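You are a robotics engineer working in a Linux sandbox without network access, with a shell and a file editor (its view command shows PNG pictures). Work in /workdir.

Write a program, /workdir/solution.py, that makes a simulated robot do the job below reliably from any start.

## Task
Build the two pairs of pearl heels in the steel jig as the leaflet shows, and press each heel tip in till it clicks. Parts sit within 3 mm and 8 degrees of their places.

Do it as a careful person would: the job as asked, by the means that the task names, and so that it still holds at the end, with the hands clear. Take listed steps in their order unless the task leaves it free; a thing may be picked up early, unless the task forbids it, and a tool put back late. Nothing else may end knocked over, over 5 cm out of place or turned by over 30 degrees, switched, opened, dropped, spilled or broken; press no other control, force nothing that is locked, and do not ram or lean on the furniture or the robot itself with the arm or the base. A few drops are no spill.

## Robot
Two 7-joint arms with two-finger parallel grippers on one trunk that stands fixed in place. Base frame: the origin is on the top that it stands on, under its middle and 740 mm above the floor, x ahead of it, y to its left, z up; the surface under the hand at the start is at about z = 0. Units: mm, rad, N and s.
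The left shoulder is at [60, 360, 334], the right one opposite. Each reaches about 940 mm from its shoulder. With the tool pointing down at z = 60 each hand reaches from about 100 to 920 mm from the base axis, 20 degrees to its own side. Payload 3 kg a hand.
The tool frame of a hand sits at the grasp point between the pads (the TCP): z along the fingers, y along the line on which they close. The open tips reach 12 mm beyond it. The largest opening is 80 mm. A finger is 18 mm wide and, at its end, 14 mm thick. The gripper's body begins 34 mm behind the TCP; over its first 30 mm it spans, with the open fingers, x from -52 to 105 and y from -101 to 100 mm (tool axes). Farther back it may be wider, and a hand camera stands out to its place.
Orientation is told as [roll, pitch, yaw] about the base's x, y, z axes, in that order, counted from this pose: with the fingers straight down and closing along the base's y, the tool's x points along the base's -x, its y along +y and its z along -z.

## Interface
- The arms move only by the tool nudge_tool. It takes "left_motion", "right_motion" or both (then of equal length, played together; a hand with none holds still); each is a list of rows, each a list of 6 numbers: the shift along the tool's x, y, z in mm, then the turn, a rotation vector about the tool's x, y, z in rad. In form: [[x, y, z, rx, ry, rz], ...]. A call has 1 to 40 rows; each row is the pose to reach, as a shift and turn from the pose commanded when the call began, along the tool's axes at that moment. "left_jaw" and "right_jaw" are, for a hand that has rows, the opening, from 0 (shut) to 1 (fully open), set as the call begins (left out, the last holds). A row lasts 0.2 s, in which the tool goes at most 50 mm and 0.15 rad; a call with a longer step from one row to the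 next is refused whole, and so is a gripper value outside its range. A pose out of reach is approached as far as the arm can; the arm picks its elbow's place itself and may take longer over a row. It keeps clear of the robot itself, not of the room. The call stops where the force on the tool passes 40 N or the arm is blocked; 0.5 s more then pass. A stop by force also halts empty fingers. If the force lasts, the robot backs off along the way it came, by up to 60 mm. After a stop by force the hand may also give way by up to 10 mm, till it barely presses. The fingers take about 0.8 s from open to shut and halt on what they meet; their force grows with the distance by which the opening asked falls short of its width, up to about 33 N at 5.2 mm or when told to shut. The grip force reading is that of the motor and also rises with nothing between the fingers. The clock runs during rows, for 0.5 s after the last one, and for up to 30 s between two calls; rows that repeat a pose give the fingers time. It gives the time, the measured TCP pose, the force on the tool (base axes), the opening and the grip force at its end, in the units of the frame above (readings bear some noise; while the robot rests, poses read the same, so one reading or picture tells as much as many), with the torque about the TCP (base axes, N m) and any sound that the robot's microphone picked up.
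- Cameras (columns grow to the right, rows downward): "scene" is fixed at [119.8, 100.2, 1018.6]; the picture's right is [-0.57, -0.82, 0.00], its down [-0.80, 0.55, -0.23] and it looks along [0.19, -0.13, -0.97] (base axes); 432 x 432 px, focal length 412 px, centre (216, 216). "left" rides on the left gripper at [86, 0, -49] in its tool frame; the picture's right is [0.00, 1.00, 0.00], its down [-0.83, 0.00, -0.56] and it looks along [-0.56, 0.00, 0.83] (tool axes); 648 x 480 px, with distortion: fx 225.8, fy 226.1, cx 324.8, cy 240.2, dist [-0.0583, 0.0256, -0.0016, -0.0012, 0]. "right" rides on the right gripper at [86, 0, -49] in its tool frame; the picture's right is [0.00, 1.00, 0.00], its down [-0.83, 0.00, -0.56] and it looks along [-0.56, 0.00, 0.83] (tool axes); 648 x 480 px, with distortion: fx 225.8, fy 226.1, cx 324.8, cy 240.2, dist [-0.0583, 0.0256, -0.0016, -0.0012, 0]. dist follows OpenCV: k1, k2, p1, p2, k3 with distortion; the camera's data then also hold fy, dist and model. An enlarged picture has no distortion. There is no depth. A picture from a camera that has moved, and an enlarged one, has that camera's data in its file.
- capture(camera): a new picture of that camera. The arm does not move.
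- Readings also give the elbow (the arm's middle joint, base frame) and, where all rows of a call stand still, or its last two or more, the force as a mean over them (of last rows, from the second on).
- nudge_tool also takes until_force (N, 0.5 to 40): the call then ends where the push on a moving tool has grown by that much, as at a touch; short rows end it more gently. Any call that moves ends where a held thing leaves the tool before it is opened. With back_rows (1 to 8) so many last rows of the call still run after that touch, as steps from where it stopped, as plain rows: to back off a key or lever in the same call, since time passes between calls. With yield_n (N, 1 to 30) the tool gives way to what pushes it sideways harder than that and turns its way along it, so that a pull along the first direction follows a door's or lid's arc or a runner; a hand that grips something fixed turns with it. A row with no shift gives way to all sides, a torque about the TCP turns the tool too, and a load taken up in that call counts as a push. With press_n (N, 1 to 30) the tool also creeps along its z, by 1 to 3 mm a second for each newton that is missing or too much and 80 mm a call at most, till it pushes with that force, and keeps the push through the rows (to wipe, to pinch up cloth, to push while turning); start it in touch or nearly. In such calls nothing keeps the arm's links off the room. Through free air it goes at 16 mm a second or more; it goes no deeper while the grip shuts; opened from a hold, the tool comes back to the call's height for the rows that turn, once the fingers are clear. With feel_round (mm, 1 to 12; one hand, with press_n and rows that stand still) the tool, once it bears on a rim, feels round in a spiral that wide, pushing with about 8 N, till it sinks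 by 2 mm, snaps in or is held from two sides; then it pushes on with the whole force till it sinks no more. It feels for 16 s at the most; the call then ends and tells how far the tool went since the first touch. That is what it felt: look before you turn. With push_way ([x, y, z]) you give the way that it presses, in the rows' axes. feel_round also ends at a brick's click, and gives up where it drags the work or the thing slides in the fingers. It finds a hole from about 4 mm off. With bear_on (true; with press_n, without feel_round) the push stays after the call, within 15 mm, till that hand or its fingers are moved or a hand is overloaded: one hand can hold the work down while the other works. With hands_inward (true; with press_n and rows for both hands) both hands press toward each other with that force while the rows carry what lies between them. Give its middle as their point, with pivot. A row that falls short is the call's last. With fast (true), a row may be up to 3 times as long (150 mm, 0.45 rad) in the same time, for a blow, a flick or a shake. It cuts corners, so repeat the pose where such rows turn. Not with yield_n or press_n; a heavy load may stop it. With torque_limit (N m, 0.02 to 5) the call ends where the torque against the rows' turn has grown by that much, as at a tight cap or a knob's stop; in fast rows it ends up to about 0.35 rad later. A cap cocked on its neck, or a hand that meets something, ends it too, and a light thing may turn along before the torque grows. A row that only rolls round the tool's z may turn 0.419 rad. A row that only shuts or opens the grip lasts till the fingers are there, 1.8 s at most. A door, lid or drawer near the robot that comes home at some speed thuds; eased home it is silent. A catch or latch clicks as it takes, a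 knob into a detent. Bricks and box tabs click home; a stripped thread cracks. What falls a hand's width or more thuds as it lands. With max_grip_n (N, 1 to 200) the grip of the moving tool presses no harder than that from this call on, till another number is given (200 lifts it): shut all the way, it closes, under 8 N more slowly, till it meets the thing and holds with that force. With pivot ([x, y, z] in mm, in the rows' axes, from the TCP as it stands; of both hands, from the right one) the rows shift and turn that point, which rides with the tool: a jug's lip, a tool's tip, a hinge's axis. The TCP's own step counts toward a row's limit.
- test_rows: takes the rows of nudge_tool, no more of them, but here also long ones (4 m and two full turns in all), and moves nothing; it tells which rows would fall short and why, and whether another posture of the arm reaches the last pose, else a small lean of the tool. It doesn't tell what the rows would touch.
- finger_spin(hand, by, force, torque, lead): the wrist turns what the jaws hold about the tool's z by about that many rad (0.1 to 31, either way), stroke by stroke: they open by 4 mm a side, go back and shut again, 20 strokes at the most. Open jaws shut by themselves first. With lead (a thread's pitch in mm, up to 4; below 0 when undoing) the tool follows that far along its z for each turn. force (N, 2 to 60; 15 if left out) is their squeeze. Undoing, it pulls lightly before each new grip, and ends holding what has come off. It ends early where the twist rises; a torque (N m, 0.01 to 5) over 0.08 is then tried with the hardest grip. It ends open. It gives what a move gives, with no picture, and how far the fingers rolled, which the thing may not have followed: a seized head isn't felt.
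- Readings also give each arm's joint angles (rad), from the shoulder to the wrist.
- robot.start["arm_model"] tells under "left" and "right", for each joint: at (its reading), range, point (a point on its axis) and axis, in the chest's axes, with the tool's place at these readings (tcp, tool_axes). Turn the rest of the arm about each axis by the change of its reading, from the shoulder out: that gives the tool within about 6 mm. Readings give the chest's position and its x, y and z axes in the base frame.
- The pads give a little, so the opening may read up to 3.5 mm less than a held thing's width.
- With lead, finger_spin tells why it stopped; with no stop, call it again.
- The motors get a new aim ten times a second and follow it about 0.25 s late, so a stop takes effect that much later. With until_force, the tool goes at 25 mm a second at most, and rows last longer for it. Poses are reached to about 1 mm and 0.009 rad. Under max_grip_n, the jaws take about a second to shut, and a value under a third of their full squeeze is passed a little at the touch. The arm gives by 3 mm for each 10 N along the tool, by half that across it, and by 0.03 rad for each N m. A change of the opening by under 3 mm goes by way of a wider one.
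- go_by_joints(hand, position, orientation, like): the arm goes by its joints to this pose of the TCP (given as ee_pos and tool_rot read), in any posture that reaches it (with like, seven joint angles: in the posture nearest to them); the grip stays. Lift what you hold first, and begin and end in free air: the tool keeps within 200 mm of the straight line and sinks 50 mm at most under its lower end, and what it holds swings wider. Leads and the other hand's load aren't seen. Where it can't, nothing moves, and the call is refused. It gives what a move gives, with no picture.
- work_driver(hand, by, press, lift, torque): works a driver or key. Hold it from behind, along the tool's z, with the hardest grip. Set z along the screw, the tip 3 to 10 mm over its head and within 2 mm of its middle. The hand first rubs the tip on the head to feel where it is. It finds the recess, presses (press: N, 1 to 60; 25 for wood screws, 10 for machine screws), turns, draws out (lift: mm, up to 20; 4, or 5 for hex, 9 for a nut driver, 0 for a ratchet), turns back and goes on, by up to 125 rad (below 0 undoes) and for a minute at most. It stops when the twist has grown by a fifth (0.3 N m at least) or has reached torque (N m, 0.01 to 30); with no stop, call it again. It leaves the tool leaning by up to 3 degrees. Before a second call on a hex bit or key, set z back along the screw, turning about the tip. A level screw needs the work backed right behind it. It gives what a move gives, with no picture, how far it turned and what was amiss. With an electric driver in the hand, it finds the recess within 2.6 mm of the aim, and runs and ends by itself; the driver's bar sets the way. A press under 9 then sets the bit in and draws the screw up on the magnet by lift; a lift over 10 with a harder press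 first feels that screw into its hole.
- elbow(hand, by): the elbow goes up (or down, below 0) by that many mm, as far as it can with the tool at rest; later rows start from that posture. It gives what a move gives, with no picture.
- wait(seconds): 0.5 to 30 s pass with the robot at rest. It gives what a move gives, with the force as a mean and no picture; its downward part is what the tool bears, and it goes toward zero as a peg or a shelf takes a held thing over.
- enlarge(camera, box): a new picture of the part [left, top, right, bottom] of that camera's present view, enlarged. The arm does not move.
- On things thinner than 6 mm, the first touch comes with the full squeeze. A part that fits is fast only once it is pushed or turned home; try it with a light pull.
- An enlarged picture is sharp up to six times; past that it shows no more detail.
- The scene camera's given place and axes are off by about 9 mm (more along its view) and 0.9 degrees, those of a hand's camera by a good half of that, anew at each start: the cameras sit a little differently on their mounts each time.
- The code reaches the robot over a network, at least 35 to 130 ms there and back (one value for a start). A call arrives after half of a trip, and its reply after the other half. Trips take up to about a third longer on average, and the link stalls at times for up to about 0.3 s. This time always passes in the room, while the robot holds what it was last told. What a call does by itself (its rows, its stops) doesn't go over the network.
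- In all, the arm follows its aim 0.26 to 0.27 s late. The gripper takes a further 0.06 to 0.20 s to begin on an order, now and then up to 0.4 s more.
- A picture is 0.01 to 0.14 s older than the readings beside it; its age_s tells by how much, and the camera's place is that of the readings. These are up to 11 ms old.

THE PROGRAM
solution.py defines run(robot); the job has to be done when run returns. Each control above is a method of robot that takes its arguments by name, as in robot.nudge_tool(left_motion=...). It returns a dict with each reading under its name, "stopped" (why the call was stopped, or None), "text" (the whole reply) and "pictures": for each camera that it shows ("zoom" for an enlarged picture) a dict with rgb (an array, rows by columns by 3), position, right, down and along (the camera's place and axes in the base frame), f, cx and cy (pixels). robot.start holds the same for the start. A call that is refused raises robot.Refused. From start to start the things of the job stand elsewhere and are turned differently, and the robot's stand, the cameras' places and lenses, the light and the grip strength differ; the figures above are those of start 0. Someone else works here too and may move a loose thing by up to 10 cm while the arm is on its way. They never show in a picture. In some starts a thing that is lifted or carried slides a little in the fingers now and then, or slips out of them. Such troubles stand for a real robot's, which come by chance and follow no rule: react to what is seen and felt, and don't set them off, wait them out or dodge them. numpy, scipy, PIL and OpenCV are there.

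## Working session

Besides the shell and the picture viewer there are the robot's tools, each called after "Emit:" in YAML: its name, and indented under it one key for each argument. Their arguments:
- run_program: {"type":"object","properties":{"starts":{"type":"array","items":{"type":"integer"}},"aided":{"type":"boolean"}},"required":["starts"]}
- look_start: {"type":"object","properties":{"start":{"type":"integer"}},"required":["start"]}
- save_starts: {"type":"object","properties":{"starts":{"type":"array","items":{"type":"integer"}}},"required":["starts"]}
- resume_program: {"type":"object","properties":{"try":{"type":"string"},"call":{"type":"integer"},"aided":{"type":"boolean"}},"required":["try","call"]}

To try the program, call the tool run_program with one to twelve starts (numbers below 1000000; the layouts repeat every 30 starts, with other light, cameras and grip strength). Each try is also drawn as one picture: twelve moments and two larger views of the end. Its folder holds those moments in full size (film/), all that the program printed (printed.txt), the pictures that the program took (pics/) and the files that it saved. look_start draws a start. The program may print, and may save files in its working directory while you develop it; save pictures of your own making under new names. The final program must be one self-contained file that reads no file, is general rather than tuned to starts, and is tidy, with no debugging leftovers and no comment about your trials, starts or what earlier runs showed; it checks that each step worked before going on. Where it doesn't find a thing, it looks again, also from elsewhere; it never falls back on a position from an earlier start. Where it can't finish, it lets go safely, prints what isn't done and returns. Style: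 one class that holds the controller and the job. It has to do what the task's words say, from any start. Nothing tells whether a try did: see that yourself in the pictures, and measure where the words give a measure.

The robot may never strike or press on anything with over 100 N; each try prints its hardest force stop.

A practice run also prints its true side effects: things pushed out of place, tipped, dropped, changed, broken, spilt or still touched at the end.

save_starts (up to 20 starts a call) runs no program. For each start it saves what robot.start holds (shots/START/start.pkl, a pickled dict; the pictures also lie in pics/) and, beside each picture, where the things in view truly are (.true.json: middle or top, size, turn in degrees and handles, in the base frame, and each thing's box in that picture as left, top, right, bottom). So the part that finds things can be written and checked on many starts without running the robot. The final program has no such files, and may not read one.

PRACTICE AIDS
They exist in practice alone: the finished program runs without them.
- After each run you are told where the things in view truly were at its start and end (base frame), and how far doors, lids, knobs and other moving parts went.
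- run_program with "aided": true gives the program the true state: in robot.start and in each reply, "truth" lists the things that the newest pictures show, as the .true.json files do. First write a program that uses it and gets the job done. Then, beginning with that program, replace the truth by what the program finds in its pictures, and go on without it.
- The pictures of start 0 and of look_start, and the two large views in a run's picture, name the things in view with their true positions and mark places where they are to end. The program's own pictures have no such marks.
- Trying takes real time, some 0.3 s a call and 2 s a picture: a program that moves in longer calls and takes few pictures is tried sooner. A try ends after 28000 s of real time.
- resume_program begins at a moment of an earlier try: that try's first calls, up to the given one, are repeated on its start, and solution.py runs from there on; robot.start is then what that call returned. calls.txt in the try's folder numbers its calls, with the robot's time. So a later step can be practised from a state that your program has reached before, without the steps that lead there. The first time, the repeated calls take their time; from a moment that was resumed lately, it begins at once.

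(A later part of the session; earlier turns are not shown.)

View /workdir/v/s31.png

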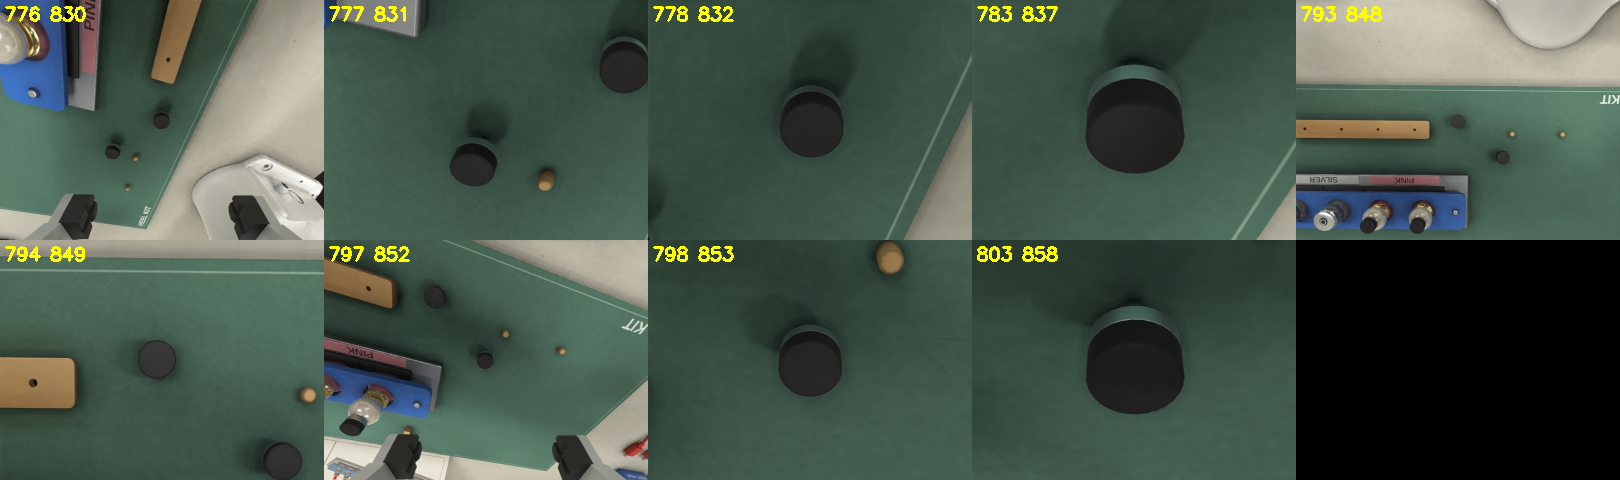

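View /workdir/v/s46.png

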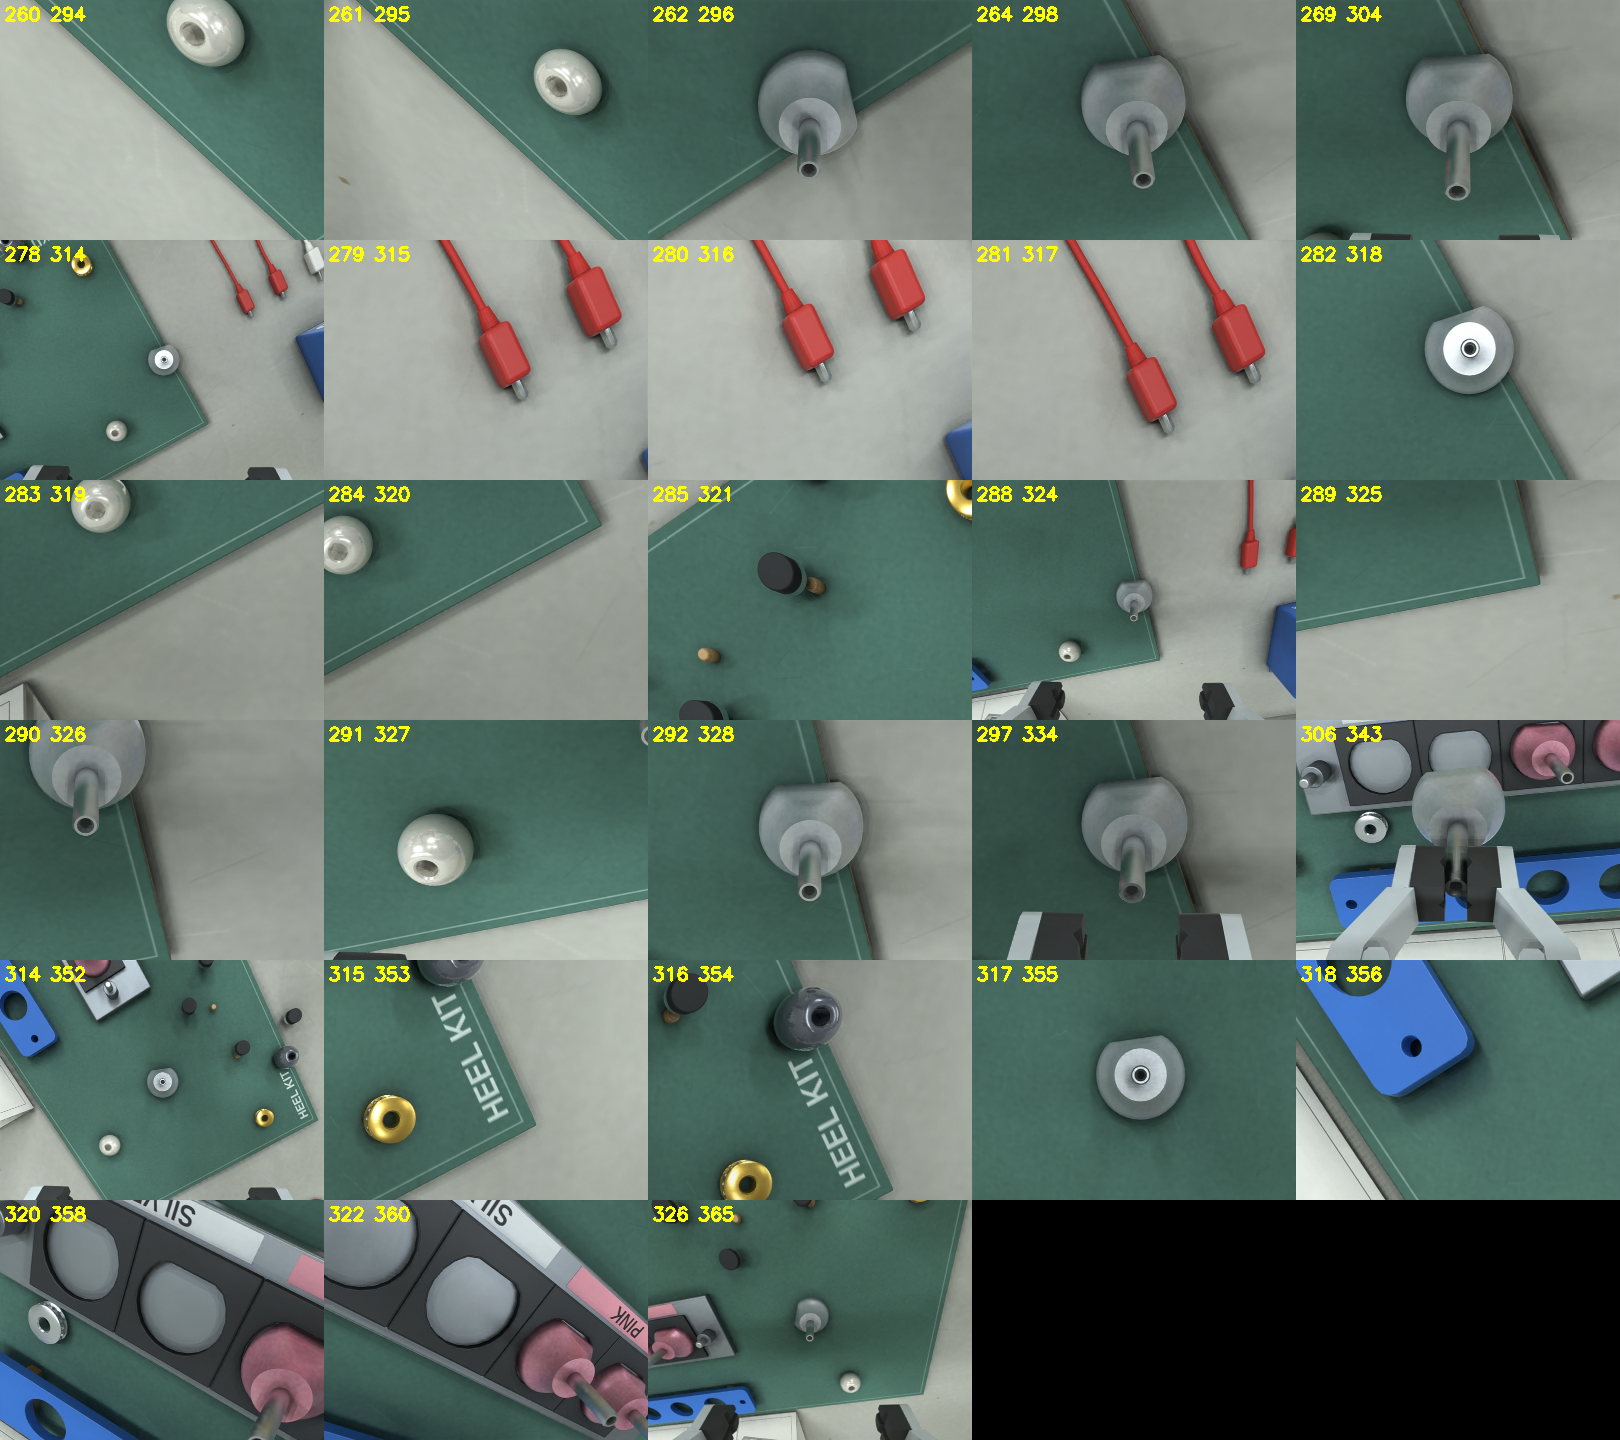

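View /workdir/v/s55.png

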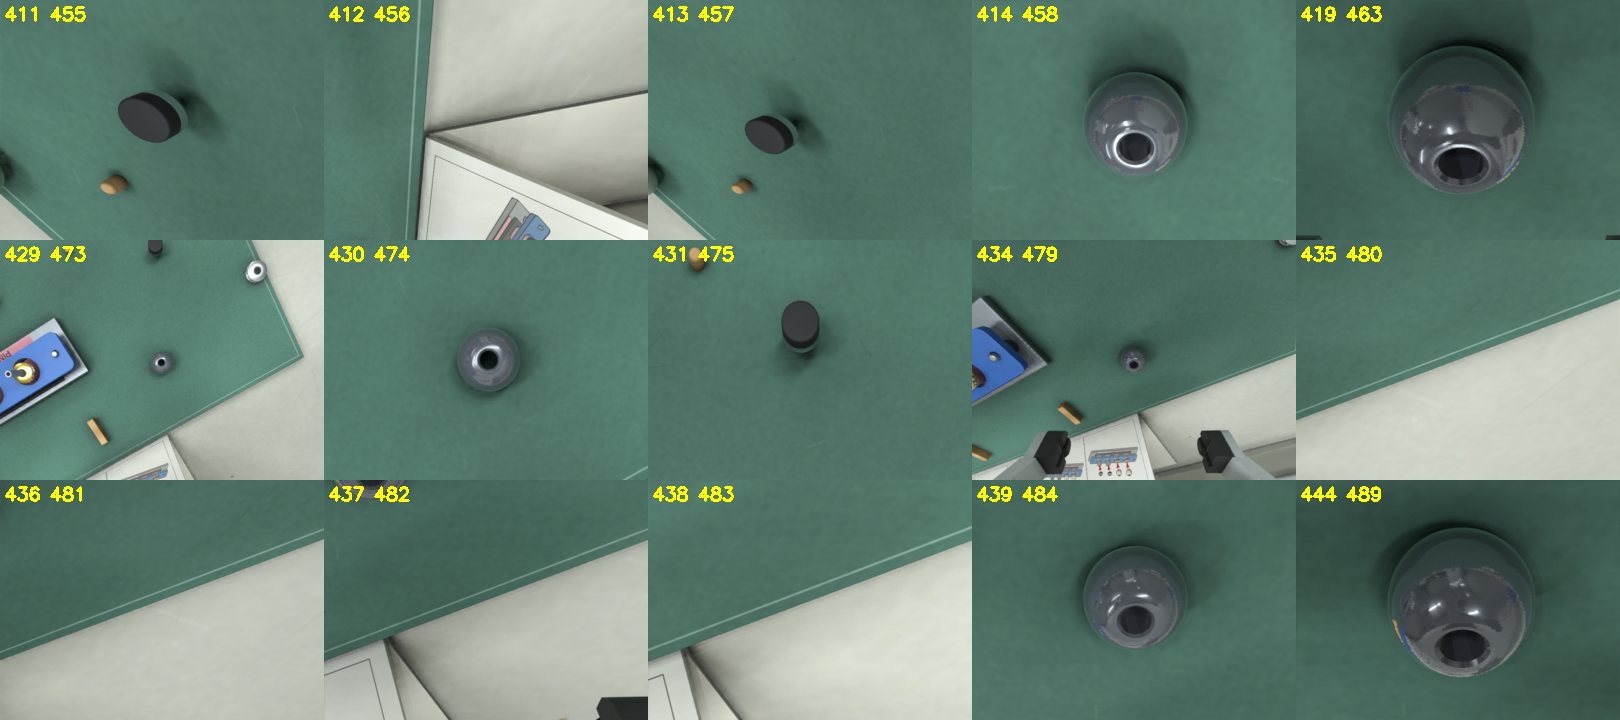

